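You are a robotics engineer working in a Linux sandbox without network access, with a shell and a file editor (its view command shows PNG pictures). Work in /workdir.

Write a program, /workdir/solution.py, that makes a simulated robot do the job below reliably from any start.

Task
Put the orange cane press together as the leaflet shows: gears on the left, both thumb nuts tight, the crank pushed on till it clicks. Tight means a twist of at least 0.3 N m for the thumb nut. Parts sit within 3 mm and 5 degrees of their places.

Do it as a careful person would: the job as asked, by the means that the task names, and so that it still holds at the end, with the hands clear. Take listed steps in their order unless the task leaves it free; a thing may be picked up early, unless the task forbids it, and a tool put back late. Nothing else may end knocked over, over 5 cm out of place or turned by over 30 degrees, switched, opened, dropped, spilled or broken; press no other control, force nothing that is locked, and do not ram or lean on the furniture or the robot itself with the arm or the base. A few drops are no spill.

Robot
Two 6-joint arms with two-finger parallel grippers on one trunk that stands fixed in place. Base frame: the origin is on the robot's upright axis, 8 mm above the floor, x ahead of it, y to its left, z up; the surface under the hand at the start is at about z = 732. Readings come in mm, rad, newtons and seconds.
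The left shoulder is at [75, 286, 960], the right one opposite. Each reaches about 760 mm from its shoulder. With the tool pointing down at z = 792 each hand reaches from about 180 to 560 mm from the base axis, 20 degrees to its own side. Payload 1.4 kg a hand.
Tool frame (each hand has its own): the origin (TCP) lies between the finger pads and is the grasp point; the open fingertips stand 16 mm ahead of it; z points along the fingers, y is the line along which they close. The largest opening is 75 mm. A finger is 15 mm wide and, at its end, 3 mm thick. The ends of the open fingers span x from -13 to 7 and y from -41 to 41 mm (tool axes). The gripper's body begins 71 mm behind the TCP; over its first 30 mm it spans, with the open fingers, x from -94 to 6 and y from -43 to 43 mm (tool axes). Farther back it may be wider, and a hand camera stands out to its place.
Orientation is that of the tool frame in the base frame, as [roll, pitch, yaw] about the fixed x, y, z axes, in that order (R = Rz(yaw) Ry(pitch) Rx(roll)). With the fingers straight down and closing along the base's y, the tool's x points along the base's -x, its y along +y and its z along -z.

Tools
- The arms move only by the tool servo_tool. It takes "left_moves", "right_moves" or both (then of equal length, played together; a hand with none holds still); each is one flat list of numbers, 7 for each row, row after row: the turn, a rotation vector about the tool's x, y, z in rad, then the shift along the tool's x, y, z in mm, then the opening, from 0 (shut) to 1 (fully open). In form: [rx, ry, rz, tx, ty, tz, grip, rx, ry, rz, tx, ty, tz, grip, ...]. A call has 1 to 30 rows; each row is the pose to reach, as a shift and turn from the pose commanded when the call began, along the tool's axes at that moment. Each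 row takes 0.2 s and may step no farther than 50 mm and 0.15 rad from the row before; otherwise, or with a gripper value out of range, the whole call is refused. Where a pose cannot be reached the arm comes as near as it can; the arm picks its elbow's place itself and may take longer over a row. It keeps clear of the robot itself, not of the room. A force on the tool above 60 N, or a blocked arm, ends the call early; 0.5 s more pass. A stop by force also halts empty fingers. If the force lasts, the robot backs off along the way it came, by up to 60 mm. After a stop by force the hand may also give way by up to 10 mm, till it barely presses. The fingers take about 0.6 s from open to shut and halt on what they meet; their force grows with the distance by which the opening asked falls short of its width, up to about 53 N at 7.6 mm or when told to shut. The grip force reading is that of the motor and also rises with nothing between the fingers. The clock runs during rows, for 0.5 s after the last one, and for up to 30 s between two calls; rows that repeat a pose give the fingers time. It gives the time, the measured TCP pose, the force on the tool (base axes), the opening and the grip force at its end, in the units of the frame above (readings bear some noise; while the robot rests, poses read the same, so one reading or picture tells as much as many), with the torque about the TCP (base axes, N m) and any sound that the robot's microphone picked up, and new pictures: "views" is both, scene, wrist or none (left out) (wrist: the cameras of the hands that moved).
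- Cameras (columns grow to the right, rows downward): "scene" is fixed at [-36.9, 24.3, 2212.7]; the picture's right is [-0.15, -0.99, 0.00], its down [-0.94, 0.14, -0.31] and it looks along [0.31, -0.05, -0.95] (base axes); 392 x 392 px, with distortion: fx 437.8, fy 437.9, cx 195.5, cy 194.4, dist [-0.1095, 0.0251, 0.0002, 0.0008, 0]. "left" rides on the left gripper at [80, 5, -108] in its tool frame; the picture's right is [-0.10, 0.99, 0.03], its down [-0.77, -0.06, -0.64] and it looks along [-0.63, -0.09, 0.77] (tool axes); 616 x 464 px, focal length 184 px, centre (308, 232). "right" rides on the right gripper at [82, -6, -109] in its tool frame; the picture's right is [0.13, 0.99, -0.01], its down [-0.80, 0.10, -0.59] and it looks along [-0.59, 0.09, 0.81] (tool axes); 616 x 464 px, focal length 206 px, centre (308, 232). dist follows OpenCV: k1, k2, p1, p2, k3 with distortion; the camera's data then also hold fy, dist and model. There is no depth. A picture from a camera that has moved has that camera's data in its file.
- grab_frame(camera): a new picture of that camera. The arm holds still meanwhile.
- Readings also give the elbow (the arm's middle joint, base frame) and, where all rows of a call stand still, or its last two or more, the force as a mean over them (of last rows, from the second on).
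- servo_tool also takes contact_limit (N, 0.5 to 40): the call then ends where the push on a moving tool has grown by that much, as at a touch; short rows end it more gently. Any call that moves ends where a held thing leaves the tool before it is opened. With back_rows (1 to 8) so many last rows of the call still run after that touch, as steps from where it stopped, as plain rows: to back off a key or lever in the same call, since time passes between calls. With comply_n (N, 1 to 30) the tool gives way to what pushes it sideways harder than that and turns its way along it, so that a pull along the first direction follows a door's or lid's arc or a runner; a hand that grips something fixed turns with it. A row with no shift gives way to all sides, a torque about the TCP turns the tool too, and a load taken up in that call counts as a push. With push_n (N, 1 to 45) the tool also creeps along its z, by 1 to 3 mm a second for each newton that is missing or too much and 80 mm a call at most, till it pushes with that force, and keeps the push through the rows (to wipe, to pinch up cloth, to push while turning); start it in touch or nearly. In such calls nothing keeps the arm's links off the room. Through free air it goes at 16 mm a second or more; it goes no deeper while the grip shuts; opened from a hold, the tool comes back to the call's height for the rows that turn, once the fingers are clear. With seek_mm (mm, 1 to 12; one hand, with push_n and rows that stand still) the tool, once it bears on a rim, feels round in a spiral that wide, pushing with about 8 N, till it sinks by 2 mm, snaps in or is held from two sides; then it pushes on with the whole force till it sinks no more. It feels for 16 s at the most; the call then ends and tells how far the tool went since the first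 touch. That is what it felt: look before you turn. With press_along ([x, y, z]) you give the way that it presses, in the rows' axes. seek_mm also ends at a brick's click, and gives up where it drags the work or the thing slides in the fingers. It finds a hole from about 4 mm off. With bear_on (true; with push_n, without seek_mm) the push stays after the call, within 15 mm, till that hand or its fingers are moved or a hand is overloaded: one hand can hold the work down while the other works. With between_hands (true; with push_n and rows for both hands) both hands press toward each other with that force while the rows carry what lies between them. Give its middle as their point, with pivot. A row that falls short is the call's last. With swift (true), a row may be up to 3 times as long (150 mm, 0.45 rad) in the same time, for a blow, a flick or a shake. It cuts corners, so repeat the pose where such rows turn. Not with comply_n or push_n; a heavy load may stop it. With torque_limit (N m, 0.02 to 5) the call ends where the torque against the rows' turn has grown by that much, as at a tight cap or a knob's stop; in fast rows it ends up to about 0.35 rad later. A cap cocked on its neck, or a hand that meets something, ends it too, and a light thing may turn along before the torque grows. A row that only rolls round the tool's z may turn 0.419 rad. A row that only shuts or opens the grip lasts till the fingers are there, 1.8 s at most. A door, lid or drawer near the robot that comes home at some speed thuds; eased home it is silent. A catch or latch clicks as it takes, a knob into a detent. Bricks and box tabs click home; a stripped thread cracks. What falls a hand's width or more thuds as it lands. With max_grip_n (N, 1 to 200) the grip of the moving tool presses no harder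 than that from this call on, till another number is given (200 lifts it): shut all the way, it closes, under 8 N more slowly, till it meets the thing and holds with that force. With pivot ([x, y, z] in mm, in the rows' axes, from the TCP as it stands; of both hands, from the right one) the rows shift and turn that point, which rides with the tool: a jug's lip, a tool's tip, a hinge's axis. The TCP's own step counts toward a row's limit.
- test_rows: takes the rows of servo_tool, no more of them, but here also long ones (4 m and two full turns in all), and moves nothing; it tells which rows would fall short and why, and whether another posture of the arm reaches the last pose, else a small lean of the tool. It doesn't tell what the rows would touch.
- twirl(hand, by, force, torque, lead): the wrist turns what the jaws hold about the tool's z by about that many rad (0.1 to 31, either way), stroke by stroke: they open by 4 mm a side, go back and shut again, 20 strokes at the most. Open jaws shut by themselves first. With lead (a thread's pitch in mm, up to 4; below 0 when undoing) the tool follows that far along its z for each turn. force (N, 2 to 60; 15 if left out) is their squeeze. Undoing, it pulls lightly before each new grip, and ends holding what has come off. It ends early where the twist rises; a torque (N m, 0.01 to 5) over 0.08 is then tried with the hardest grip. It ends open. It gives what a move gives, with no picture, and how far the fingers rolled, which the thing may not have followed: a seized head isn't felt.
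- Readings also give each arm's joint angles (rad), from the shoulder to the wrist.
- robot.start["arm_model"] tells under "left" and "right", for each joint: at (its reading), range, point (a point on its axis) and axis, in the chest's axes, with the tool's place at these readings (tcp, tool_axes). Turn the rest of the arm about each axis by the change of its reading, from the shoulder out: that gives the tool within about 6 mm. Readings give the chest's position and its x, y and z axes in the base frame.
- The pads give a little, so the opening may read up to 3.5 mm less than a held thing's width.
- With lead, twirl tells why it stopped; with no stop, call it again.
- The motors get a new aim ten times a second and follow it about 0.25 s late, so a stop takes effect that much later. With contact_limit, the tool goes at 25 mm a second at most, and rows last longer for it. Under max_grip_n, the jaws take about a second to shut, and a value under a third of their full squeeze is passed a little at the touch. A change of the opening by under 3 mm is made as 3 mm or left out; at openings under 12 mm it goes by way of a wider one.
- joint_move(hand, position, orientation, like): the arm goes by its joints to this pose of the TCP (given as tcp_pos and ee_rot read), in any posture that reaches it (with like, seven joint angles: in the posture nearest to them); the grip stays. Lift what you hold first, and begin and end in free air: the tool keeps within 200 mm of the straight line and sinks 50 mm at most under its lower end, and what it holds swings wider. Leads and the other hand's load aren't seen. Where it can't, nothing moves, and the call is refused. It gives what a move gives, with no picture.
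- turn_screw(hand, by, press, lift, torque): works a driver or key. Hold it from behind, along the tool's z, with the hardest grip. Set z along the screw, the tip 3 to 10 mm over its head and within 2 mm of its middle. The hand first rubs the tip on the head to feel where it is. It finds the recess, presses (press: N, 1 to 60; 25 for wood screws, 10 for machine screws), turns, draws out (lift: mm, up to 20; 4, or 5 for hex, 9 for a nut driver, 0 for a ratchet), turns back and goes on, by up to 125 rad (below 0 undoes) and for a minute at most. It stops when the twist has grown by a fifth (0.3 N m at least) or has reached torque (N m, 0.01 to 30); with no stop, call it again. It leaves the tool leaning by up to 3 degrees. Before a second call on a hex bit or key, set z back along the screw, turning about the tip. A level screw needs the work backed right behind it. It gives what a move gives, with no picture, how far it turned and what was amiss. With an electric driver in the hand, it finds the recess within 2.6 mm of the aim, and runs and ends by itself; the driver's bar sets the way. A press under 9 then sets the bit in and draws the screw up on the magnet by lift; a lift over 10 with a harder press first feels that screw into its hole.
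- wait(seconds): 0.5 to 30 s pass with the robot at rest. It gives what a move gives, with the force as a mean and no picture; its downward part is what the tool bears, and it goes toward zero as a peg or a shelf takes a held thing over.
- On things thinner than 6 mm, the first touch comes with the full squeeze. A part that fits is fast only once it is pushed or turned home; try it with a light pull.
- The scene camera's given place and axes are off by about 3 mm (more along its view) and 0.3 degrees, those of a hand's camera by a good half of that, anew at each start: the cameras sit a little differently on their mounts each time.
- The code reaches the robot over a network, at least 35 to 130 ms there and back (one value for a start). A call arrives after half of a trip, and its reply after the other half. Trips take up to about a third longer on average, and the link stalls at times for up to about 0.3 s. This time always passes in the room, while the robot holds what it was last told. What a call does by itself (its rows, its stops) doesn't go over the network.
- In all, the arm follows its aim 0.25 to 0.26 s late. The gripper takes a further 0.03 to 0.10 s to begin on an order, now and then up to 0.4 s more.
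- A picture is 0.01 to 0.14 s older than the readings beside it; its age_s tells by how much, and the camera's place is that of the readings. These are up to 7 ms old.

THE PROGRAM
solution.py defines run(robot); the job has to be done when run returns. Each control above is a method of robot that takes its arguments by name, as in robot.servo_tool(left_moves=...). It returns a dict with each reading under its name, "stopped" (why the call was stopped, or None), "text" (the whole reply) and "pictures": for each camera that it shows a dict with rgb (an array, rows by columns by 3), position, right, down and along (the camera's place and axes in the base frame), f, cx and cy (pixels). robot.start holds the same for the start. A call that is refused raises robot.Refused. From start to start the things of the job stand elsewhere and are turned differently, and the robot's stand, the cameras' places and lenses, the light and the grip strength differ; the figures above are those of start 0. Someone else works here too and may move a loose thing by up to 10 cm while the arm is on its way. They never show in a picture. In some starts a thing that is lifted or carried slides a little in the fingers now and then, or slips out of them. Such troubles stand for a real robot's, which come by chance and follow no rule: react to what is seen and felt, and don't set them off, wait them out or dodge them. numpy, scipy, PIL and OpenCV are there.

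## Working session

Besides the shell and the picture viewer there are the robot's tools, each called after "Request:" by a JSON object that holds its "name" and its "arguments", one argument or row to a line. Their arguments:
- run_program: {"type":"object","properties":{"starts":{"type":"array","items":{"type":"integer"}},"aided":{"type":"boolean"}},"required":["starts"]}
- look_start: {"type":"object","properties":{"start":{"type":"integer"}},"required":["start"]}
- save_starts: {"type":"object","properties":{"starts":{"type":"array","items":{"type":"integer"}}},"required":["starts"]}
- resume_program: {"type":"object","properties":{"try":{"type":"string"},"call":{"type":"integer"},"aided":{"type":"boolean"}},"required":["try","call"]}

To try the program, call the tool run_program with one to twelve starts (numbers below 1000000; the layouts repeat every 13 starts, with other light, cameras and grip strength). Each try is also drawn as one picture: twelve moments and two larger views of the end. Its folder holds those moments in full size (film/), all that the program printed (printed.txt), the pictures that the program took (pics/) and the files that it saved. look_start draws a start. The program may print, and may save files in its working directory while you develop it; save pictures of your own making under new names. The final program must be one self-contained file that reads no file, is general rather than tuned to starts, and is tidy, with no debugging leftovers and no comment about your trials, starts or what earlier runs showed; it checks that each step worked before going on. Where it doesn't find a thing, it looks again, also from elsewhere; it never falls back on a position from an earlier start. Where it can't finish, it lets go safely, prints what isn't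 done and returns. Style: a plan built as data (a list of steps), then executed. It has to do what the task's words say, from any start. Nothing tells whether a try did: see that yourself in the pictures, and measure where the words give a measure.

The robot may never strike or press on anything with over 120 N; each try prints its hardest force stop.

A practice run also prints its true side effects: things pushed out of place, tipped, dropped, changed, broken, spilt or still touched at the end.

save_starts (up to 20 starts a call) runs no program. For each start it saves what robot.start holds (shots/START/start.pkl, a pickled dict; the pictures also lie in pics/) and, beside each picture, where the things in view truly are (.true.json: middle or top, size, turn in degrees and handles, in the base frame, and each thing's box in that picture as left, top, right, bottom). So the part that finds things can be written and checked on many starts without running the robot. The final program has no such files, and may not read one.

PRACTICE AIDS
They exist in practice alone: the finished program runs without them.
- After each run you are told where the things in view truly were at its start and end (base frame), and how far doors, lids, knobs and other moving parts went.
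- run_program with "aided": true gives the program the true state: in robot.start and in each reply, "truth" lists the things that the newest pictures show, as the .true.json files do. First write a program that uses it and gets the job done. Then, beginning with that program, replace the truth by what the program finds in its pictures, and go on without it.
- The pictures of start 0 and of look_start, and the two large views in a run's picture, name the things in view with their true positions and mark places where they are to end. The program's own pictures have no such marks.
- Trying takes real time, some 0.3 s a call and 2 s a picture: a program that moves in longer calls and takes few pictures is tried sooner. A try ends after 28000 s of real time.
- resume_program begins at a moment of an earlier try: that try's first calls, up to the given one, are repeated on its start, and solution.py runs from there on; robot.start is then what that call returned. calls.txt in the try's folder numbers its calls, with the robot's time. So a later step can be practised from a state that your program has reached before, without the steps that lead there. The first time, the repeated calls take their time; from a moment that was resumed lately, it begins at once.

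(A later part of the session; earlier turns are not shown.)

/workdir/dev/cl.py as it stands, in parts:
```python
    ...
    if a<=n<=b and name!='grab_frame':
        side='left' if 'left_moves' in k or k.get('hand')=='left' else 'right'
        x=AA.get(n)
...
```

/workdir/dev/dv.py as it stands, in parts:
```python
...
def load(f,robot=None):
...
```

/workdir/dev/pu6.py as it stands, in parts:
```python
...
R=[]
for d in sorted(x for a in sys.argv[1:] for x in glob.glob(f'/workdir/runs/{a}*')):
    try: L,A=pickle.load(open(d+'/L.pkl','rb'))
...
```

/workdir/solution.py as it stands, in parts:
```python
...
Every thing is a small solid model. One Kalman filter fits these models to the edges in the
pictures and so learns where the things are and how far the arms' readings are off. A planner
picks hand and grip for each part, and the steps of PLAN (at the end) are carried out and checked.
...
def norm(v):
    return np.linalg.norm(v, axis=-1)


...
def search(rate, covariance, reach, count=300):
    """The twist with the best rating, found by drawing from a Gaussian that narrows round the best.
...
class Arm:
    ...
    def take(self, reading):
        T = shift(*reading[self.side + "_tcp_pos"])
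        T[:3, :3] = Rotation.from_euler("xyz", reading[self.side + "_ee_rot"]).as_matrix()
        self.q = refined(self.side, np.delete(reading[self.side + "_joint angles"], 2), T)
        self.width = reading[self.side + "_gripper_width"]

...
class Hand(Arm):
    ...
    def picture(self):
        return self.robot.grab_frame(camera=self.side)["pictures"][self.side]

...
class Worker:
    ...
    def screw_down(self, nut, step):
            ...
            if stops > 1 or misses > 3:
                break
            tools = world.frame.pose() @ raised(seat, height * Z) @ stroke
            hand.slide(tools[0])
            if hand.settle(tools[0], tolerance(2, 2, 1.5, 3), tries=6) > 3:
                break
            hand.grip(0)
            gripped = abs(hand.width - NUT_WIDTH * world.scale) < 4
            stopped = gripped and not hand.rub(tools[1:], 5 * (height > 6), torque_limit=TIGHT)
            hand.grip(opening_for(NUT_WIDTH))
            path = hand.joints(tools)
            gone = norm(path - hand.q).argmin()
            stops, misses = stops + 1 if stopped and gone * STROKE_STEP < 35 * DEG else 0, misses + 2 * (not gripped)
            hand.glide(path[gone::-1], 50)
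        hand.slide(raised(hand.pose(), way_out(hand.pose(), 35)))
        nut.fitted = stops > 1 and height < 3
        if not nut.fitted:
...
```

Request:
{"name": "run_program", "arguments": {
  "starts": [221,224,225,228,229,231,226,227]
}}

```text
start 221: the program ran to its end; ended at 1670 s after 810 calls; force stops 0; side effects: none; picture: runs/046_start221/film.png
truly, at the start (base frame, mm): juice pan middle [320.0, -429.0, 743.0], turned 139.0 degrees; brass bearing middle [380.0, 180.0, 742.0], turned 132.0 degrees; brass bearing middle [427.0, 296.0, 742.0], turned -20.0 degrees; white bearing middle [366.0, 323.0, 754.0], turned -145.0 degrees; white bearing middle [362.0, -39.0, 754.0], turned 85.0 degrees; black bearing middle [561.0, 227.0, 748.0], turned 171.0 degrees; black bearing middle [480.0, -15.0, 748.0], turned 160.0 degrees; green gear roller middle [488.0, -415.0, 764.0], turned -178.0 degrees; blue gear roller middle [561.0, -435.0, 764.0], turned 180.0 degrees; top plate middle [637.0, -24.0, 746.0], turned 148.0 degrees; thumb nut middle [347.0, -132.0, 740.0], turned -89.0 degrees; thumb nut middle [291.0, -102.0, 740.0], turned 36.0 degrees; press crank middle [333.0, 48.0, 743.0], turned 126.0 degrees; roller rest middle [525.0, -425.0, 741.0], turned -95.0 degrees
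truly, at the end (base frame, mm): juice pan middle [458.0, -156.0, 755.0], turned -92.0 degrees; brass bearing middle [458.0, -98.0, 787.0], turned 88.0 degrees; brass bearing middle [455.0, -210.0, 787.0], turned 88.0 degrees; white bearing middle [455.0, -210.0, 819.0], turned -92.0 degrees; white bearing middle [458.0, -98.0, 819.0], turned 88.0 degrees; black bearing middle [458.0, -98.0, 858.0], turned -92.0 degrees; green gear roller middle [456.0, -149.0, 797.0], turned 178.0 degrees; blue gear roller middle [456.0, -160.0, 841.0], turned -2.0 degrees; top plate middle [457.0, -153.0, 890.0], turned 88.0 degrees; thumb nut middle [430.0, -98.0, 892.0], turned -113.0 degrees; thumb nut middle [482.0, -211.0, 891.0], turned 110.0 degrees; press crank middle [452.0, -275.0, 805.0], turned 176.0 degrees
The press is put together.

start 224: the program ran to its end; ended at 2065 s after 992 calls; force stops 0; side effects: none; picture: runs/046_start224/film.png
truly, at the start (base frame, mm): juice pan middle [394.0, -353.0, 749.0], turned -89.0 degrees; brass bearing middle [683.0, 176.0, 748.0], turned 147.0 degrees; brass bearing middle [315.0, 195.0, 748.0], turned -114.0 degrees; white bearing middle [499.0, 360.0, 760.0], turned 79.0 degrees; white bearing middle [393.0, 287.0, 760.0], turned -175.0 degrees; black bearing middle [621.0, 315.0, 754.0], turned -108.0 degrees; black bearing middle [400.0, 215.0, 754.0], turned -39.0 degrees; green gear roller middle [542.0, -333.0, 770.0], turned -68.0 degrees; blue gear roller middle [596.0, -289.0, 770.0], turned -52.0 degrees; top plate middle [524.0, 78.0, 752.0], turned -25.0 degrees; thumb nut middle [342.0, -91.0, 745.0], turned 83.0 degrees; thumb nut middle [384.0, -185.0, 745.0], turned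 97.0 degrees; press crank middle [331.0, 56.0, 749.0], turned 37.0 degrees; roller rest middle [569.0, -311.0, 745.0], turned -39.0 degrees; press leaflet middle [840.0, -264.0, 870.0], turned -89.0 degrees
truly, at the end (base frame, mm): juice pan middle [468.0, -95.0, 760.0], turned -88.0 degrees; brass bearing middle [469.0, -151.0, 793.0], turned 93.0 degrees; white bearing middle [469.0, -151.0, 826.0], turned -87.0 degrees; black bearing middle [469.0, -151.0, 866.0], turned 93.0 degrees; green gear roller middle [466.0, -85.0, 803.0], turned -177.0 degrees; blue gear roller middle [467.0, -100.0, 849.0], turned 3.0 degrees; top plate middle [465.0, -93.0, 898.0], turned -87.0 degrees; thumb nut middle [498.0, -149.0, 900.0], turned 108.0 degrees; thumb nut middle [435.0, -38.0, 900.0], turned 154.0 degrees; press crank middle [474.0, -217.0, 812.0], turned 3.0 degrees
juice pan: the juice pan did not sit right
right brass bearing: the left arm stopped short: stopped in row 9 (left hand): the held thing left the tool; the commanded pose is now the measured one
The press is put together.

start 225: the program ran to its end; ended at 1766 s after 908 calls; force stops 0; side effects: none; picture: runs/046_start225/film.png
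truly, at the start (base frame, mm): juice pan middle [250.0, 247.0, 751.0], turned -103.0 degrees; brass bearing middle [562.0, 362.0, 750.0], turned -164.0 degrees; brass bearing middle [245.0, -30.0, 750.0], turned 150.0 degrees; white bearing middle [459.0, 44.0, 762.0], turned -64.0 degrees; black bearing middle [370.0, 389.0, 756.0], turned -112.0 degrees; black bearing middle [437.0, 242.0, 756.0], turned -43.0 degrees; green gear roller middle [361.0, -184.0, 771.0], turned -90.0 degrees; blue gear roller middle [432.0, -172.0, 771.0], turned -104.0 degrees; top plate middle [588.0, 159.0, 754.0], turned -86.0 degrees; thumb nut middle [233.0, 161.0, 748.0], turned -133.0 degrees; thumb nut middle [215.0, 37.0, 748.0], turned -88.0 degrees; press crank middle [226.0, -142.0, 751.0], turned -178.0 degrees; roller rest middle [396.0, -178.0, 749.0], turned -70.0 degrees; press leaflet middle [684.0, -200.0, 873.0], turned -85.0 degrees
truly, at the end (base frame, mm): juice pan middle [355.0, 58.0, 762.0], turned 87.0 degrees; brass bearing middle [353.0, 5.0, 793.0], turned -91.0 degrees; brass bearing middle [355.0, 114.0, 793.0], turned -91.0 degrees; white bearing middle [355.0, 114.0, 826.0], turned 89.0 degrees; white bearing middle [353.0, 4.0, 826.0], turned 89.0 degrees; black bearing middle [353.0, 4.0, 863.0], turned -91.0 degrees; black bearing middle [355.0, 114.0, 863.0], turned -91.0 degrees; green gear roller middle [354.0, 65.0, 803.0], turned 179.0 degrees; blue gear roller middle [354.0, 54.0, 847.0], turned -1.0 degrees; top plate middle [355.0, 60.0, 894.0], turned -91.0 degrees; thumb nut middle [380.0, 4.0, 895.0], turned -8.0 degrees; thumb nut middle [328.0, 114.0, 895.0], turned 178.0 degrees; press crank middle [354.0, -58.0, 811.0],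 turned -1.0 degrees
juice pan: the juice pan is not where it was
left brass bearing: the right arm stopped short: stopped in row 23 (right hand): the held thing left the tool; the commanded pose is now the measured one
right thumb nut: the thumb nut did not find its way in
The press is put together.

start 228: the program ran to its end; ended at 1716 s after 753 calls; force stops 0; side effects: none; picture: runs/046_start228/film.png
truly, at the start (base frame, mm): juice pan middle [386.0, 97.0, 745.0], turned -14.0 degrees; brass bearing middle [310.0, -176.0, 745.0], turned 24.0 degrees; brass bearing middle [455.0, 50.0, 745.0], turned 164.0 degrees; white bearing middle [281.0, 274.0, 756.0], turned -137.0 degrees; white bearing middle [309.0, -282.0, 756.0], turned 104.0 degrees; black bearing middle [521.0, 228.0, 750.0], turned 9.0 degrees; black bearing middle [375.0, 289.0, 750.0], turned -45.0 degrees; green gear roller middle [457.0, -378.0, 768.0], turned 23.0 degrees; blue gear roller middle [523.0, -362.0, 768.0], turned 24.0 degrees; top plate middle [558.0, -79.0, 748.0], turned -85.0 degrees; thumb nut middle [358.0, -18.0, 742.0], turned 153.0 degrees; thumb nut middle [272.0, -123.0, 742.0], turned -135.0 degrees; press crank middle [320.0, -399.0, 745.0], turned 171.0 degrees; roller rest middle [490.0, -370.0, 744.0], turned -65.0 degrees
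truly, at the end (base frame, mm): juice pan middle [402.0, -166.0, 757.0], turned -93.0 degrees; brass bearing middle [406.0, -113.0, 787.0], turned -94.0 degrees; brass bearing middle [398.0, -221.0, 787.0], turned 86.0 degrees; white bearing middle [398.0, -222.0, 819.0], turned -94.0 degrees; white bearing middle [406.0, -113.0, 819.0], turned 86.0 degrees; black bearing middle [406.0, -113.0, 857.0], turned 86.0 degrees; green gear roller middle [402.0, -160.0, 797.0], turned 176.0 degrees; blue gear roller middle [402.0, -174.0, 841.0], turned -4.0 degrees; top plate middle [403.0, -166.0, 887.0], turned -94.0 degrees; thumb nut middle [425.0, -223.0, 889.0], turned 142.0 degrees; thumb nut middle [379.0, -111.0, 889.0], turned 142.0 degrees; press crank middle [394.0, -285.0, 805.0], turned 174.0 degrees
juice pan: the juice pan did not sit right
The press is put together.

start 229: the program ran to its end; ended at 1565 s after 751 calls; force stops 0; side effects: none; picture: runs/046_start229/film.png
truly, at the start (base frame, mm): juice pan middle [278.0, 196.0, 745.0], turned -96.0 degrees; brass bearing middle [316.0, 488.0, 744.0], turned -47.0 degrees; brass bearing middle [462.0, 275.0, 744.0], turned -85.0 degrees; white bearing middle [387.0, 391.0, 756.0], turned -156.0 degrees; white bearing middle [427.0, 116.0, 756.0], turned -81.0 degrees; black bearing middle [315.0, 40.0, 750.0], turned 46.0 degrees; black bearing middle [481.0, 147.0, 750.0], turned -150.0 degrees; green gear roller middle [474.0, -254.0, 766.0], turned -71.0 degrees; blue gear roller middle [546.0, -240.0, 766.0], turned -68.0 degrees; top plate middle [647.0, 164.0, 748.0], turned -32.0 degrees; thumb nut middle [245.0, 92.0, 742.0], turned -104.0 degrees; thumb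 nut middle [302.0, -65.0, 742.0], turned -159.0 degrees; press crank middle [281.0, -199.0, 745.0], turned 175.0 degrees; roller rest middle [510.0, -247.0, 742.0], turned -68.0 degrees; press leaflet middle [749.0, -223.0, 866.0], turned -98.0 degrees
truly, at the end (base frame, mm): juice pan middle [422.0, -11.0, 757.0], turned 89.0 degrees; brass bearing middle [420.0, -67.0, 789.0], turned -90.0 degrees; brass bearing middle [421.0, 47.0, 789.0], turned -91.0 degrees; white bearing middle [420.0, -67.0, 822.0], turned -90.0 degrees; white bearing middle [421.0, 47.0, 822.0], turned -91.0 degrees; black bearing middle [421.0, 47.0, 861.0], turned -91.0 degrees; green gear roller middle [420.0, -3.0, 799.0], turned 179.0 degrees; blue gear roller middle [420.0, -17.0, 845.0], turned -1.0 degrees; top plate middle [421.0, -11.0, 894.0], turned -91.0 degrees; thumb nut middle [448.0, -67.0, 895.0], turned 164.0 degrees; thumb nut middle [392.0, 47.0, 895.0], turned -78.0 degrees; press crank middle [418.0, -133.0, 807.0], turned 155.0 degrees
The press is put together.

start 231: the program ran to its end; ended at 1794 s after 878 calls; force stops 0; side effects: none; picture: runs/046_start231/film.png
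truly, at the start (base frame, mm): juice pan middle [362.0, 50.0, 760.0], turned -130.0 degrees; brass bearing middle [346.0, -97.0, 759.0], turned -71.0 degrees; brass bearing middle [450.0, -324.0, 759.0], turned -16.0 degrees; white bearing middle [479.0, 38.0, 771.0], turned -81.0 degrees; white bearing middle [529.0, 335.0, 771.0], turned 131.0 degrees; black bearing middle [331.0, 247.0, 765.0], turned 82.0 degrees; black bearing middle [428.0, 323.0, 765.0], turned 17.0 degrees; green gear roller middle [561.0, -361.0, 783.0], turned -111.0 degrees; blue gear roller middle [627.0, -389.0, 783.0], turned -102.0 degrees; top plate middle [421.0, -423.0, 763.0], turned 15.0 degrees; thumb nut middle [571.0, 39.0, 757.0], turned -25.0 degrees; thumb nut middle [381.0, 170.0, 757.0], turned -74.0 degrees; press crank middle [651.0, 202.0, 760.0], turned 1.0 degrees; roller rest middle [594.0, -375.0, 759.0], turned -101.0 degrees; press leaflet middle [789.0, -262.0, 882.0], turned -85.0 degrees
truly, at the end (base frame, mm): juice pan middle [502.0, -140.0, 772.0], turned -82.0 degrees; brass bearing middle [495.0, -86.0, 803.0], turned -84.0 degrees; brass bearing middle [507.0, -194.0, 803.0], turned -83.0 degrees; white bearing middle [495.0, -85.0, 835.0], turned -84.0 degrees; white bearing middle [507.0, -195.0, 835.0], turned 96.0 degrees; black bearing middle [495.0, -85.0, 874.0], turned 96.0 degrees; green gear roller middle [500.0, -133.0, 813.0], turned -174.0 degrees; blue gear roller middle [501.0, -147.0, 857.0], turned 6.0 degrees; top plate middle [500.0, -139.0, 905.0], turned 96.0 degrees; thumb nut middle [467.0, -89.0, 906.0], turned 13.0 degrees; thumb nut middle [534.0, -192.0, 906.0], turned -65.0 degrees; press crank middle [514.0, -259.0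, 821.0], turned 7.0 degrees
left brass bearing: the brass bearing is not where it was
The press is put together.

start 226: the program ran to its end; ended at 1897 s after 947 calls; force stops 0; side effects: none; picture: runs/046_start226/film.png
truly, at the start (base frame, mm): juice pan middle [433.0, 155.0, 756.0], turned -145.0 degrees; brass bearing middle [476.0, 275.0, 755.0], turned -85.0 degrees; brass bearing middle [294.0, 239.0, 755.0], turned 160.0 degrees; white bearing middle [304.0, 403.0, 767.0], turned 177.0 degrees; white bearing middle [610.0, 289.0, 767.0], turned -50.0 degrees; black bearing middle [380.0, 321.0, 761.0], turned 117.0 degrees; black bearing middle [308.0, 154.0, 761.0], turned -8.0 degrees; green gear roller middle [544.0, -265.0, 777.0], turned -61.0 degrees; blue gear roller middle [611.0, -237.0, 777.0], turned -62.0 degrees; top plate middle [636.0, 133.0, 759.0], turned 65.0 degrees; thumb nut middle [335.0, 22.0, 752.0], turned 69.0 degrees; thumb nut middle [381.0, -196.0, 752.0], turned -106.0 degrees; press crank middle [380.0, -341.0, 756.0], turned 168.0 degrees; roller rest middle [577.0, -251.0, 753.0], turned -57.0 degrees; press leaflet middle [831.0, -233.0, 876.0], turned -79.0 degrees
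truly, at the end (base frame, mm): juice pan middle [482.0, -39.0, 768.0], turned 90.0 degrees; brass bearing middle [482.0, -97.0, 801.0], turned 92.0 degrees; white bearing middle [482.0, -96.0, 835.0], turned 91.0 degrees; black bearing middle [482.0, -96.0, 875.0], turned 91.0 degrees; green gear roller middle [480.0, -33.0, 811.0], turned -179.0 degrees; blue gear roller middle [481.0, -46.0, 858.0], turned 2.0 degrees; top plate middle [480.0, -38.0, 908.0], turned 91.0 degrees; thumb nut middle [450.0, 19.0, 909.0], turned 50.0 degrees; thumb nut middle [510.0, -96.0, 909.0], turned -128.0 degrees; press crank middle [481.0, -165.0, 820.0], turned -179.0 degrees
juice pan: the juice pan did not sit right
left black bearing: the fingers missed the black bearing
left black bearing: the black bearing is not where it was
left thumb nut: the nut did not go down tight
The press is put together.

start 227: the program ran to its end; ended at 1895 s after 973 calls; force stops 0; side effects: none; picture: runs/046_start227/film.png
truly, at the start (base frame, mm): juice pan middle [328.0, -7.0, 761.0], turned 1.0 degrees; brass bearing middle [438.0, -123.0, 760.0], turned 162.0 degrees; white bearing middle [459.0, 190.0, 773.0], turned -150.0 degrees; white bearing middle [535.0, 99.0, 773.0], turned -27.0 degrees; black bearing middle [483.0, -219.0, 766.0], turned 139.0 degrees; black bearing middle [386.0, 227.0, 766.0], turned -26.0 degrees; green gear roller middle [672.0, -203.0, 784.0], turned -48.0 degrees; blue gear roller middle [733.0, -167.0, 784.0], turned -50.0 degrees; top plate middle [607.0, 241.0, 764.0], turned 101.0 degrees; thumb nut middle [237.0, 156.0, 758.0], turned -132.0 degrees; thumb nut middle [345.0, 326.0, 758.0], turned 88.0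 degrees; press crank middle [579.0, -331.0, 761.0], turned -119.0 degrees; roller rest middle [702.0, -185.0, 758.0], turned -49.0 degrees
truly, at the end (base frame, mm): juice pan middle [513.0, -37.0, 774.0], turned 133.0 degrees; brass bearing middle [472.0, 7.0, 807.0], turned 133.0 degrees; brass bearing middle [552.0, -81.0, 807.0], turned -47.0 degrees; white bearing middle [553.0, -81.0, 843.0], turned 132.0 degrees; white bearing middle [472.0, 7.0, 843.0], turned -48.0 degrees; black bearing middle [472.0, 7.0, 884.0], turned 132.0 degrees; black bearing middle [552.0, -81.0, 884.0], turned -48.0 degrees; green gear roller middle [506.0, -31.0, 818.0], turned -138.0 degrees; blue gear roller middle [518.0, -42.0, 866.0], turned 42.0 degrees; top plate middle [511.0, -36.0, 918.0], turned 132.0 degrees; thumb nut middle [450.0, -13.0, 919.0], turned 18.0 degrees; thumb nut middle [574.0, -61.0, 919.0], turned -11.0 degrees; press crank middle [599.0, -134.0, 827.0], turned -138.0 degrees
The press is put together.
```

View /workdir/runs/046_start229/film.png

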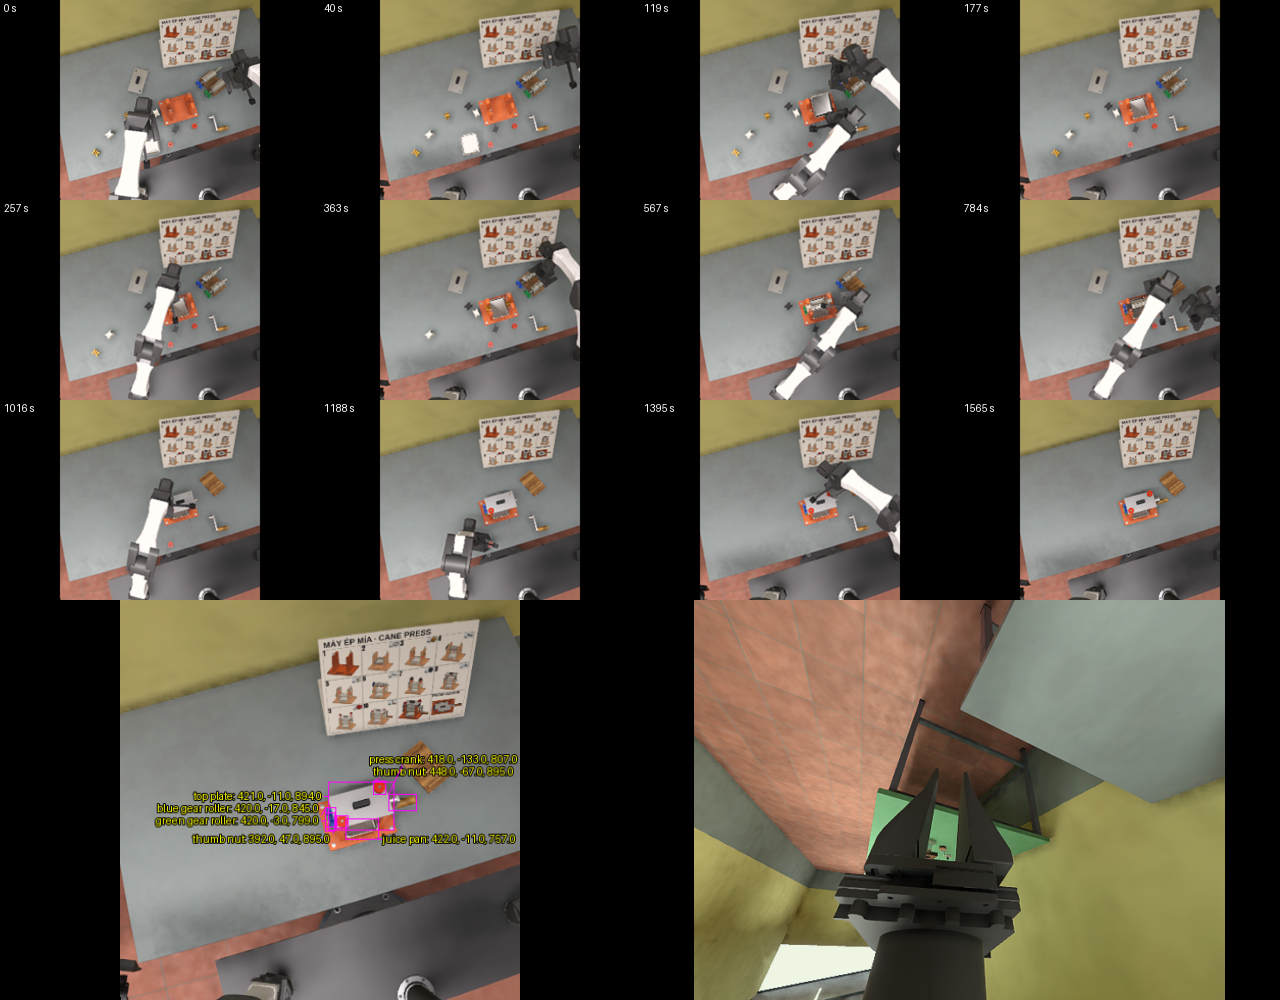

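```bash
cd /workdir; ls runs/046_start229 runs/046_start229/film; df -h /workdir | tail -1; du -sh runs
```

```text
runs/046_start229:
calls.txt
film
film.png
pics
printed.txt
solution.py

runs/046_start229/film:
00_0s.png
01_40s.png
02_119s.png
03_177s.png
04_257s.png
05_363s.png
06_567s.png
07_784s.png
08_1016s.png
09_1188s.png
10_1395s.png
11_1565s.png
/dev/vda        252G   13G   69G  16% /
11G	runs
```

```bash
cd /workdir && cp solution.py dev/solution_046.py && printf "import sys; sys.path.insert(0,'/workdir/dev')\nfrom harness import run\n" > solution.py && cat > dev/nt.py <<'E'
"per stroke: rows played, stop row, true turn of the nut"
from dv import *
for d in sorted(x for a in sys.argv[1:] for x in glob.glob(f'/workdir/runs/{a}*')):
    L,A=pickle.load(open(d+'/L.pkl','rb')); out=''; last=None; pend=None; where=None; T=None
    for n,name,k,o in L:
        if 'torque_limit' in k:
            s='left' if 'left_moves' in k else 'right'; p=np.array(o[s+'_tcp_pos'])
            if where is None or norm(p-where)>70: out+='\n   '; last=None
            where=p; m=re.search(r'row (\d+)',o['stopped'] or ''); pend=(f"*{m[1]}" if m else str(len(k[s+'_moves'])//7))
            if last is None and T: last=min(T,key=lambda x:norm(x['centre']-where))['yaw']
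        elif o.get('truth') and o.get('pictures',1) and name=='grab_frame':
            T=[x for x in o['truth'] if 'nut' in x['name']]
            if pend and T:
                x=min(T,key=lambda x:norm(x['centre']-where)); out+=f" {pend}:{(last-x['yaw']+90)%360-90:.0f}"; last=x['yaw']; pend=None
    print(d[-12:],re.sub(r'(\n   )(?: \S+)+?((?: \S+){5})(?=\n|$)',r' |\2',out))
E
cd dev && python3 nt.py 044_start1 045
```

```text
Traceback (most recent call last):
  File "/workdir/dev/nt.py", line 2, in <module>
    from dv import *
  File "/workdir/dev/dv.py", line 1, in <module>
    import types,io,press,pickle,glob,time,sys,os
  File "/workdir/dev/press.py", line 17, in <module>
    from scipy.sparse.csgraph import dijkstra
  File "/workdir/dev/nt.py", line 3, in <module>
    for d in sorted(x for a in sys.argv[1:] for x in glob.glob(f'/workdir/runs/{a}*')):
                               ^^^
NameError: name 'sys' is not defined. Did you forget to import 'sys'?
```

```bash
cd /workdir; mv dev/nt.py dev/nuts.py; rm -f dev/__pycache__/nt.*; cp dev/press.py solution.py; cmp dev/press.py dev/solution_046.py && echo same; wc solution.py; cat dev/nuts.py; ls; ls tries 2>/dev/null | tail -20
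```

```text
same
  2284  13853 115758 solution.py
"per stroke: rows played, stop row, true turn of the nut"
from dv import *
for d in sorted(x for a in sys.argv[1:] for x in glob.glob(f'/workdir/runs/{a}*')):
    L,A=pickle.load(open(d+'/L.pkl','rb')); out=''; last=None; pend=None; where=None; T=None
    for n,name,k,o in L:
        if 'torque_limit' in k:
            s='left' if 'left_moves' in k else 'right'; p=np.array(o[s+'_tcp_pos'])
            if where is None or norm(p-where)>70: out+='\n   '; last=None
            where=p; m=re.search(r'row (\d+)',o['stopped'] or ''); pend=(f"*{m[1]}" if m else str(len(k[s+'_moves'])//7))
            if last is None and T: last=min(T,key=lambda x:norm(x['centre']-where))['yaw']
        elif o.get('truth') and o.get('pictures',1) and name=='grab_frame':
            T=[x for x in o['truth'] if 'nut' in x['name']]
            if pend and T:
                x=min(T,key=lambda x:norm(x['centre']-where)); out+=f" {pend}:{(last-x['yaw']+90)%360-90:.0f}"; last=x['yaw']; pend=None
    print(d[-12:],re.sub(r'(\n   )(?: \S+)+?((?: \S+){5})(?=\n|$)',r' |\2',out))
dev
pics
runs
shots
solution.py
src
start0
```

```bash
cd /workdir/dev; timeout 500 python3 nuts.py 044_start1 045 2>&1 | cut -c1-400
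```

```text
044_start156  | *10:51 *5:18 *17:118 *3:-4 *3:-2 | 27:180 27:181 *16:97 *3:5 *3:3
044_start158  | 23:149 23:151 *14:85 *3:6 *3:2 | 22:150 22:151 *15:94 *3:3 *3:2
044_start159  | 26:180 26:180 *21:138 *4:2 *4:1 | 23:166 23:150 *10:65 *4:4 *5:4
044_start173  | 26:157 27:153 *26:176 *3:6 *3:5 | 26:181 26:181 *25:172 *3:6 *3:4
045_start209  | 27:180 27:181 26:178 *4:15 *3:4 | 23:151 23:151 *16:102 *3:5 *3:2
045_start210  | 23:152 23:151 *13:76 *3:6 *3:3 | 22:149 22:151 *14:94 *3:2 *3:2
045_start213  | 22:148 22:150 22:150 *4:18 *3:3 | 18:120 19:119 19:119 *5:17 *3:2
045_start214  | 23:149 23:149 *8:37 *3:3 *3:4 | 15:93 15:89 15:89 *3:3 *3:1
045_start217  | 18:121 19:120 *16:90 *6:21 *6:31 | 19:120 *5:13 19:122 *7:32 *7:28
045_start218  | 22:151 *19:126 *9:41 *5:10 *7:24 | 18:121 *11:64 *10:57 *4:20 *3:2
045_start219  | 22:149 22:149 22:150 *6:29 *3:1 | 18:122 18:119 *9:46 *4:6 *3:1
045_start220  | 28:181 27:182 *22:144 *4:2 *3:2 | 26:179 27:181 *20:136 *3:3 *3:2
```

```bash
cd /workdir; grep -n "def tighten\|def screw\|torque_limit\|TIGHT" solution.py | head -30; ls runs | tail -30
```

```text
1771:TIGHT, EMPTY = 0.5, 0.9
2114:    def screw_down(self, nut, step):
2134:            stopped = gripped and not hand.rub(tools[1:], 5 * (height > 6), torque_limit=TIGHT)
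042_start147
043_start156
043_start159
043_start161
043_start167
043_start168
043_start173
044_start156
044_start158
044_start159
044_start173
044_start202
044_start203
044_start205
045_start209
045_start210
045_start213
045_start214
045_start217
045_start218
045_start219
045_start220
046_start221
046_start224
046_start225
046_start226
046_start227
046_start228
046_start229
046_start231
```

```bash
cd /workdir; sed -n 2040,2175p solution.py
```

```text
        hand.slide(on_way(step.entry + step.hover) @ inv(thing.place.value))
        raise Setback(f"the {thing.kind.name} did not go in")

    def push_on(self, hand, thing, step, release):
        """Slides the held crank onto its shaft and pushes ever harder till it clicks.

        A light pull tries it; then light pushes bring the roller back to the middle of its play.
        """
        def left_after(*forces):
            for force in forces:
                hand.push(force * inwards, hub)
            return self.way_left(thing, step)

        on_way, clicks = self.enter(hand, thing, step, release), hand.clicks
        inwards, hub = -self.world.frame.pose()[:3, :3] @ step.direction, thing.place.value
        for force, (x, z) in zip(range(3, 60, 3), np.vstack([0 * GROPING[:6], 6 * GROPING])):
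            if hand.clicks == clicks and (force < 10 or self.way_left(thing, step) < 6):
                hand.push(force * inwards, hub @ shift(x, 0, z))
        innermost, pulled = left_after(10, 4, 0), left_after(-3, -4)
        if hand.clicks == clicks or pulled > 11:
            hand.feel(between(hand.pose(), on_way(step.entry + step.hover) @ inv(hub), 4))
            if self.way_left(thing, step) > step.entry:
                raise Setback(f"the {thing.kind.name} did not click")
        for force in np.arange(1.2, 6, 0.2):
            if left_after(force, 0) < innermost + 0.6 * ROLLER_PLAY:
                break
        thing.fitted = True
        hand.release(12)
        self.leave(hand, thing, step, -50 * hand.pose()[:3, 2])

    def take_out(self, thing):
        """Takes a thing out of the frame as it was put in. Tells whether the fingers can get at it."""
        hand, approach, way, grip, width = thing.last_hold
        tool = thing.pose() @ approach
        if np.isinf(Room(self.world, hand, thing).crowding(tool, way, width + 6)):
            return False
        self.go(hand, raised(tool, way), opening_for(width))
        self.look(hand)
        self.seize(hand, thing, thing.pose() @ approach, way, grip, width)
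        hand.slide(raised(tool, way))
        return True

    def inspect(self, thing, step):
        """Looks for a thing on the way to its seat, from ever more sides if in doubt. Tells whether it is seen to sit amiss."""
        world, seat, errors = self.world, self.world.sized(step.seat), []
        places = raised(seat, np.arange(0, step.entry, 7)[:, None] * step.direction)
        for count, hand in enumerate(2 * sorted(self.hands, key=lambda hand: hand not in self.out[:1]), 1):
            with contextlib.suppress(Setback):
                self.watch(hand, thing)
                if world.locate([self.look(hand, thing)], thing, places, lambda _: twist_spread((1.5, 1.5, 2.5), 0.04)) >= LIKELY:
                    errors.append(difference(thing.place.value, seat))
            seen = 2 * len(errors) >= count
            if seen and count >= step.looks and np.abs(np.median(errors, 0) / step.within).max() < 1:
                return False
        if seen:
            thing.place.value = displaced(seat, np.median(errors, 0))
        else:
            self.survey((thing.kind,))
            if len(world.find(thing.kind)) > ON_THE_TABLE.count(thing.kind):
                world.forget(thing)
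                raise Setback(f"the {thing.kind.name} has fallen out")
        return seen

    def check_seat(self, thing, step):
        """Makes sure that a thing has come to its seat. If not, it is taken out again."""
        thing.amiss = self.inspect(thing, step)
        if thing.amiss and thing.refits < MOST_REFITS:
            thing.refits, too_far = thing.refits + 1, np.clip(thing.place.value[0, 3], -4, 4)
            if self.take_out(thing):
                thing.overshoot += 0.4 * too_far
                raise Setback(f"the {thing.kind.name} did not sit right")
        self.world.hand_over(thing, self.world.frame, self.world.sized(step.seat), twist_spread(0.5, 0.01))
        thing.fitted = True

    def screw_down(self, nut, step):
        """Turns a nut down its stud, stroke by stroke, till it sits on the plate and has twice not yielded to the twist."""
        world, seat = self.world, self.world.sized(step.seat)
        hand, stroke = best_stroke(world, world.frame.pose() @ seat, nut)
        world.hand_over(nut, world.frame, raised(seat, THREAD_LENGTH * Z), twist_spread((0.4, 0.4, 4), (0.01, 0.01, 0.2)))
        hand.tried.append(nut.pose() @ stroke[0])
        self.go(hand, raised(hand.tried[-1], way_out(hand.tried[-1], 35)), opening_for(NUT_WIDTH))
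        stops = misses = 0
        for _ in range(round(4 * math.pi * THREAD_LENGTH / THREAD_PITCH / STROKE_STEP / (len(stroke) - 1))):
            self.belief.loosen(nut.place, twist_spread((0, 0, 1), (0, 0, 0.1)))
            misses += world.observe(self.look(hand, nut), nut) < LIKELY
            height = max(0, (nut.place.value - seat)[2, 3])
            if stops > 1 or misses > 3:
                break
            tools = world.frame.pose() @ raised(seat, height * Z) @ stroke
            hand.slide(tools[0])
            if hand.settle(tools[0], tolerance(2, 2, 1.5, 3), tries=6) > 3:
                break
            hand.grip(0)
            gripped = abs(hand.width - NUT_WIDTH * world.scale) < 4
            stopped = gripped and not hand.rub(tools[1:], 5 * (height > 6), torque_limit=TIGHT)
            hand.grip(opening_for(NUT_WIDTH))
            path = hand.joints(tools)
            gone = norm(path - hand.q).argmin()
            stops, misses = stops + 1 if stopped and gone * STROKE_STEP < 35 * DEG else 0, misses + 2 * (not gripped)
            hand.glide(path[gone::-1], 50)
        hand.slide(raised(hand.pose(), way_out(hand.pose(), 35)))
        nut.fitted = stops > 1 and height < 3
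        if not nut.fitted:
            self.inspect(nut, step)
            raise Setback("the nut did not go down tight")

    def advance(self, step, planner):
        """Does the next thing that the step needs. Tells whether the step is done."""
        world = self.world
        parts = [thing for thing in world.find(step.kind) if not thing.fitted]
        if not parts:
            raise Setback(f"no {step.kind.name} is seen")
        thing = min(parts, key=lambda part: (part.carrier is world.table, norm(origin(part.pose() - world.frame.pose()))))
        if thing.carrier is world.table:
            self.pick(thing, planner)
        elif thing.carrier is world.frame:
            step.finish(self, thing, step)
        else:
            try:
                self.look_at_load(thing)
                release, spot = planner.best_place(thing)
            except Setback:
                self.put_back(thing)
                raise
            if spot is None:
                step.fit(self, thing.carrier, thing, step, release)
            else:
                self.set_down(thing.carrier, thing, *spot)
        return thing.fitted

    def held_things(self):
        return [thing for thing in self.world.things if thing.carrier in self.hands]

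    def take_stock(self, step, in_doubt):
        """Looks for what has slipped from the fingers, and over the table if in doubt or if no part for the step is known."""
        world, seat = self.world, self.world.sized(step.seat)
```

```bash
cd /workdir; grep -n "def rub" -A28 solution.py; cat dev/cl.py; cat dev/dv.py; grep -n -i "nut" runs/045_start217/printed.txt | head -60
```

```text
1357:    def rub(self, poses, press, **limits):
1358-        """Follows tool poses while the fingertips press down."""
1359-        path = self.joints(np.vstack([poses, poses[-1:]]))
1360-        return self.play(self.aims(path) + [self.bend(q, -press * Z, shift(z=PAD)) for q in path], **limits)
1361-
1362-    def push(self, force, point):
1363-        """Exerts a force, and no torque, at a point that rides with the tool."""
1364-        way = np.linalg.solve(jacobian(self.side, self.q, point), np.r_[force, 0, 0, 0])
1365-        bend = self.bend(self.q, force, point)
1366-        self.play([self.q + self.lead(self.q, np.tanh(600 * way)) + bend / max(1, np.abs(bend).max() / MOST_BEND)] * 3)
1367-
1368-    def arc(self, direction, point):
1369-        """The one of the two shoulder joints that moves a point most nearly this way, as joint turns and way for each mm."""
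1370-        motion = jacobian(self.side, self.q, point)[:3, :2].T
1371-        joint = np.abs(unit(motion) @ direction).argmax()
1372-        return np.eye(6)[joint] / (motion[joint] @ direction), motion[joint] / (motion[joint] @ direction)
1373-
1374-    def swing(self, turns):
1375-        """Turns joints slowly while the others stick, which is the truest move the arm can make."""
1376-        return self.play(self.aims(np.linspace(self.q, self.q + turns, 9)[1:]), contact_limit=LIGHT_TOUCH)
1377-
1378-    def pulse(self, turns):
1379-        """Turns some joints a little by a short push past their drag."""
1380-        q, direction = self.q, np.sign(turns)
1381-        which, yielding = ((direction > 0).astype(int), np.arange(6)), np.array([0.6, 1.3, 1.2, 0.8, 0.5, 0.5])
1382-        push = q + np.where(direction, self.band(q)[which] + turns / yielding, self.lead(q))
1383-        self.play([push, push, q + turns + self.lead(q)])
1384-        gone = (self.q - q) * direction
1385-        missing = (np.abs(turns) - gone) / yielding * np.where(gone > 0.04 * DEG, 0.6, 1.0)
import sys,pickle,glob,numpy as np
np.set_printoptions(suppress=True,linewidth=200)
d=glob.glob('/workdir/runs/'+sys.argv[1].replace('_','_start'))[0]; a,b=int(sys.argv[2]),int(sys.argv[3])
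L,A=pickle.load(open(d+'/L.pkl','rb')); AA={x[0]:x for x in A}
for n,name,k,o in L:
    if a<=n<=b and name!='grab_frame':
        side='left' if 'left_moves' in k or k.get('hand')=='left' else 'right'
        x=AA.get(n)
        print(n,name[:5],side[0],len(k.get(side+'_moves',()))//7,[f'{a[:3]}{b}' for a,b in k.items() if 'limit' in a],np.round(o[side+'_tcp_pos']),'F',np.round(o[side+'_wrist_force']),'M',np.round(o[side+'_moment'],1),o[side+'_gripper_width'],'lead',np.degrees(x[2]-x[3]).round(1) if x else '',(o['stopped'] or '')[:int(sys.argv[4]) if len(sys.argv)>4 else 70])
import types,io,press,pickle,glob,time,sys,os
os.environ['OPENBLAS_NUM_THREADS']='1'
from press import *
np.set_printoptions(precision=2,suppress=True,linewidth=200)
def draw(view,items,sc=2,crop=None,size=None,up=True):
    im=cv2.resize((255*(view.rgb[...,::-1]/255.)**0.8).astype(np.uint8),None,fx=sc,fy=sc,interpolation=cv2.INTER_CUBIC); first=None
    for k,it in enumerate(items):
        sh,T=it[:2]; C=inv(view.pose())@T; e=sh.edges_seen(origin(inv(C)),2000); P=apply(C,e[:,0])
        if len(it)>2 and isinstance(it[2],list): P=P[in_sight(np.zeros(3),P,it[2])]
        uv=view.project(P); uv=uv[(P[:,2]>10)&view.contains(uv)]
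        if first is None: first=uv
        for p in uv: cv2.circle(im,tuple(np.round(((p+.5)*sc-.5)*16).astype(int)),12,(255,0,255) if k==0 else (255,255,0),-1,cv2.LINE_AA,4)
    if crop and len(first):
        c=(first.min(0)+first.max(0))/2; r=max((first.max(0)-first.min(0)).max()/2+crop,25)
        im=cv2.warpAffine(im,np.array([[1,0,(r-c[0])*sc],[0,1,(r-c[1])*sc]]),(int(2*r*sc),)*2)
    if size: im=cv2.resize(im,size,interpolation=cv2.INTER_AREA)
    return np.ascontiguousarray(im[::-1,::-1]) if view.distortion is None and up else im
def mont(ims,cols,f='/workdir/pics/m.png'):
    ims=list(ims)
    while len(ims)%cols: ims.append(ims[0]*0)
    cv2.imwrite(f,np.vstack([np.hstack(ims[i:i+cols]) for i in range(0,len(ims),cols)]))
def label(im,t): cv2.putText(im,t,(3,14),0,.5,(0,0,0),3); cv2.putText(im,t,(3,14),0,.5,(0,255,255),1); return im
def centre(w,t): return apply(w.body(t),[t.kind.shape.centre])[0]
def terr(w,t,truth):
    c=centre(w,t); m=[x for x in truth if t.kind.name in x['name']]
    if not m: return None,None
    x=min(m,key=lambda x:norm(c-x['centre'])); return c-x['centre'],(heading(t.pose())/DEG-x['yaw']+45)%90-45

class Pk(pickle.Pickler):
    def persistent_id(s,o):
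        if isinstance(o,Kind): return o.name
        if isinstance(o,types.SimpleNamespace) or type(o).__name__=='Proxy': return 'robot'
def save(o,f): Pk(open(f,'wb')).dump(o)
def load(f,robot=None):
    u=pickle.Unpickler(open(f,'rb')); K={k.name:k for k in vars(press).values() if isinstance(k,Kind)}; K['robot']=robot
    class U(pickle.Unpickler):
        def persistent_load(s,n): return K[n]
    o=U(open(f,'rb')).load(); w=o[0] if isinstance(o,tuple) else o; W=getattr(w,'world',w)
    if not hasattr(W.arms[0],'partner'):
        W.arms[0].partner,W.arms[1].partner=W.arms[::-1]
        for a in W.arms: a.tried=[]
        for t in W.things: t.home=t.grip=None
        if W is not w: w.out=[w.busy] if w.busy else []
    if not hasattr(W,'trust'): W.trust=np.ones(AREA_X.shape)
    for t in W.things:
        if not hasattr(t,'amiss'): t.amiss=False; t.overshoot=0.
        if not hasattr(t,'refits'): t.refits=0; t.last_hold=None
    return o
def loadpic(f):
    import json
    d=json.load(open(f[:-4]+'.json')); d['rgb']=np.ascontiguousarray(cv2.imread(f)[...,::-1]); return d
```

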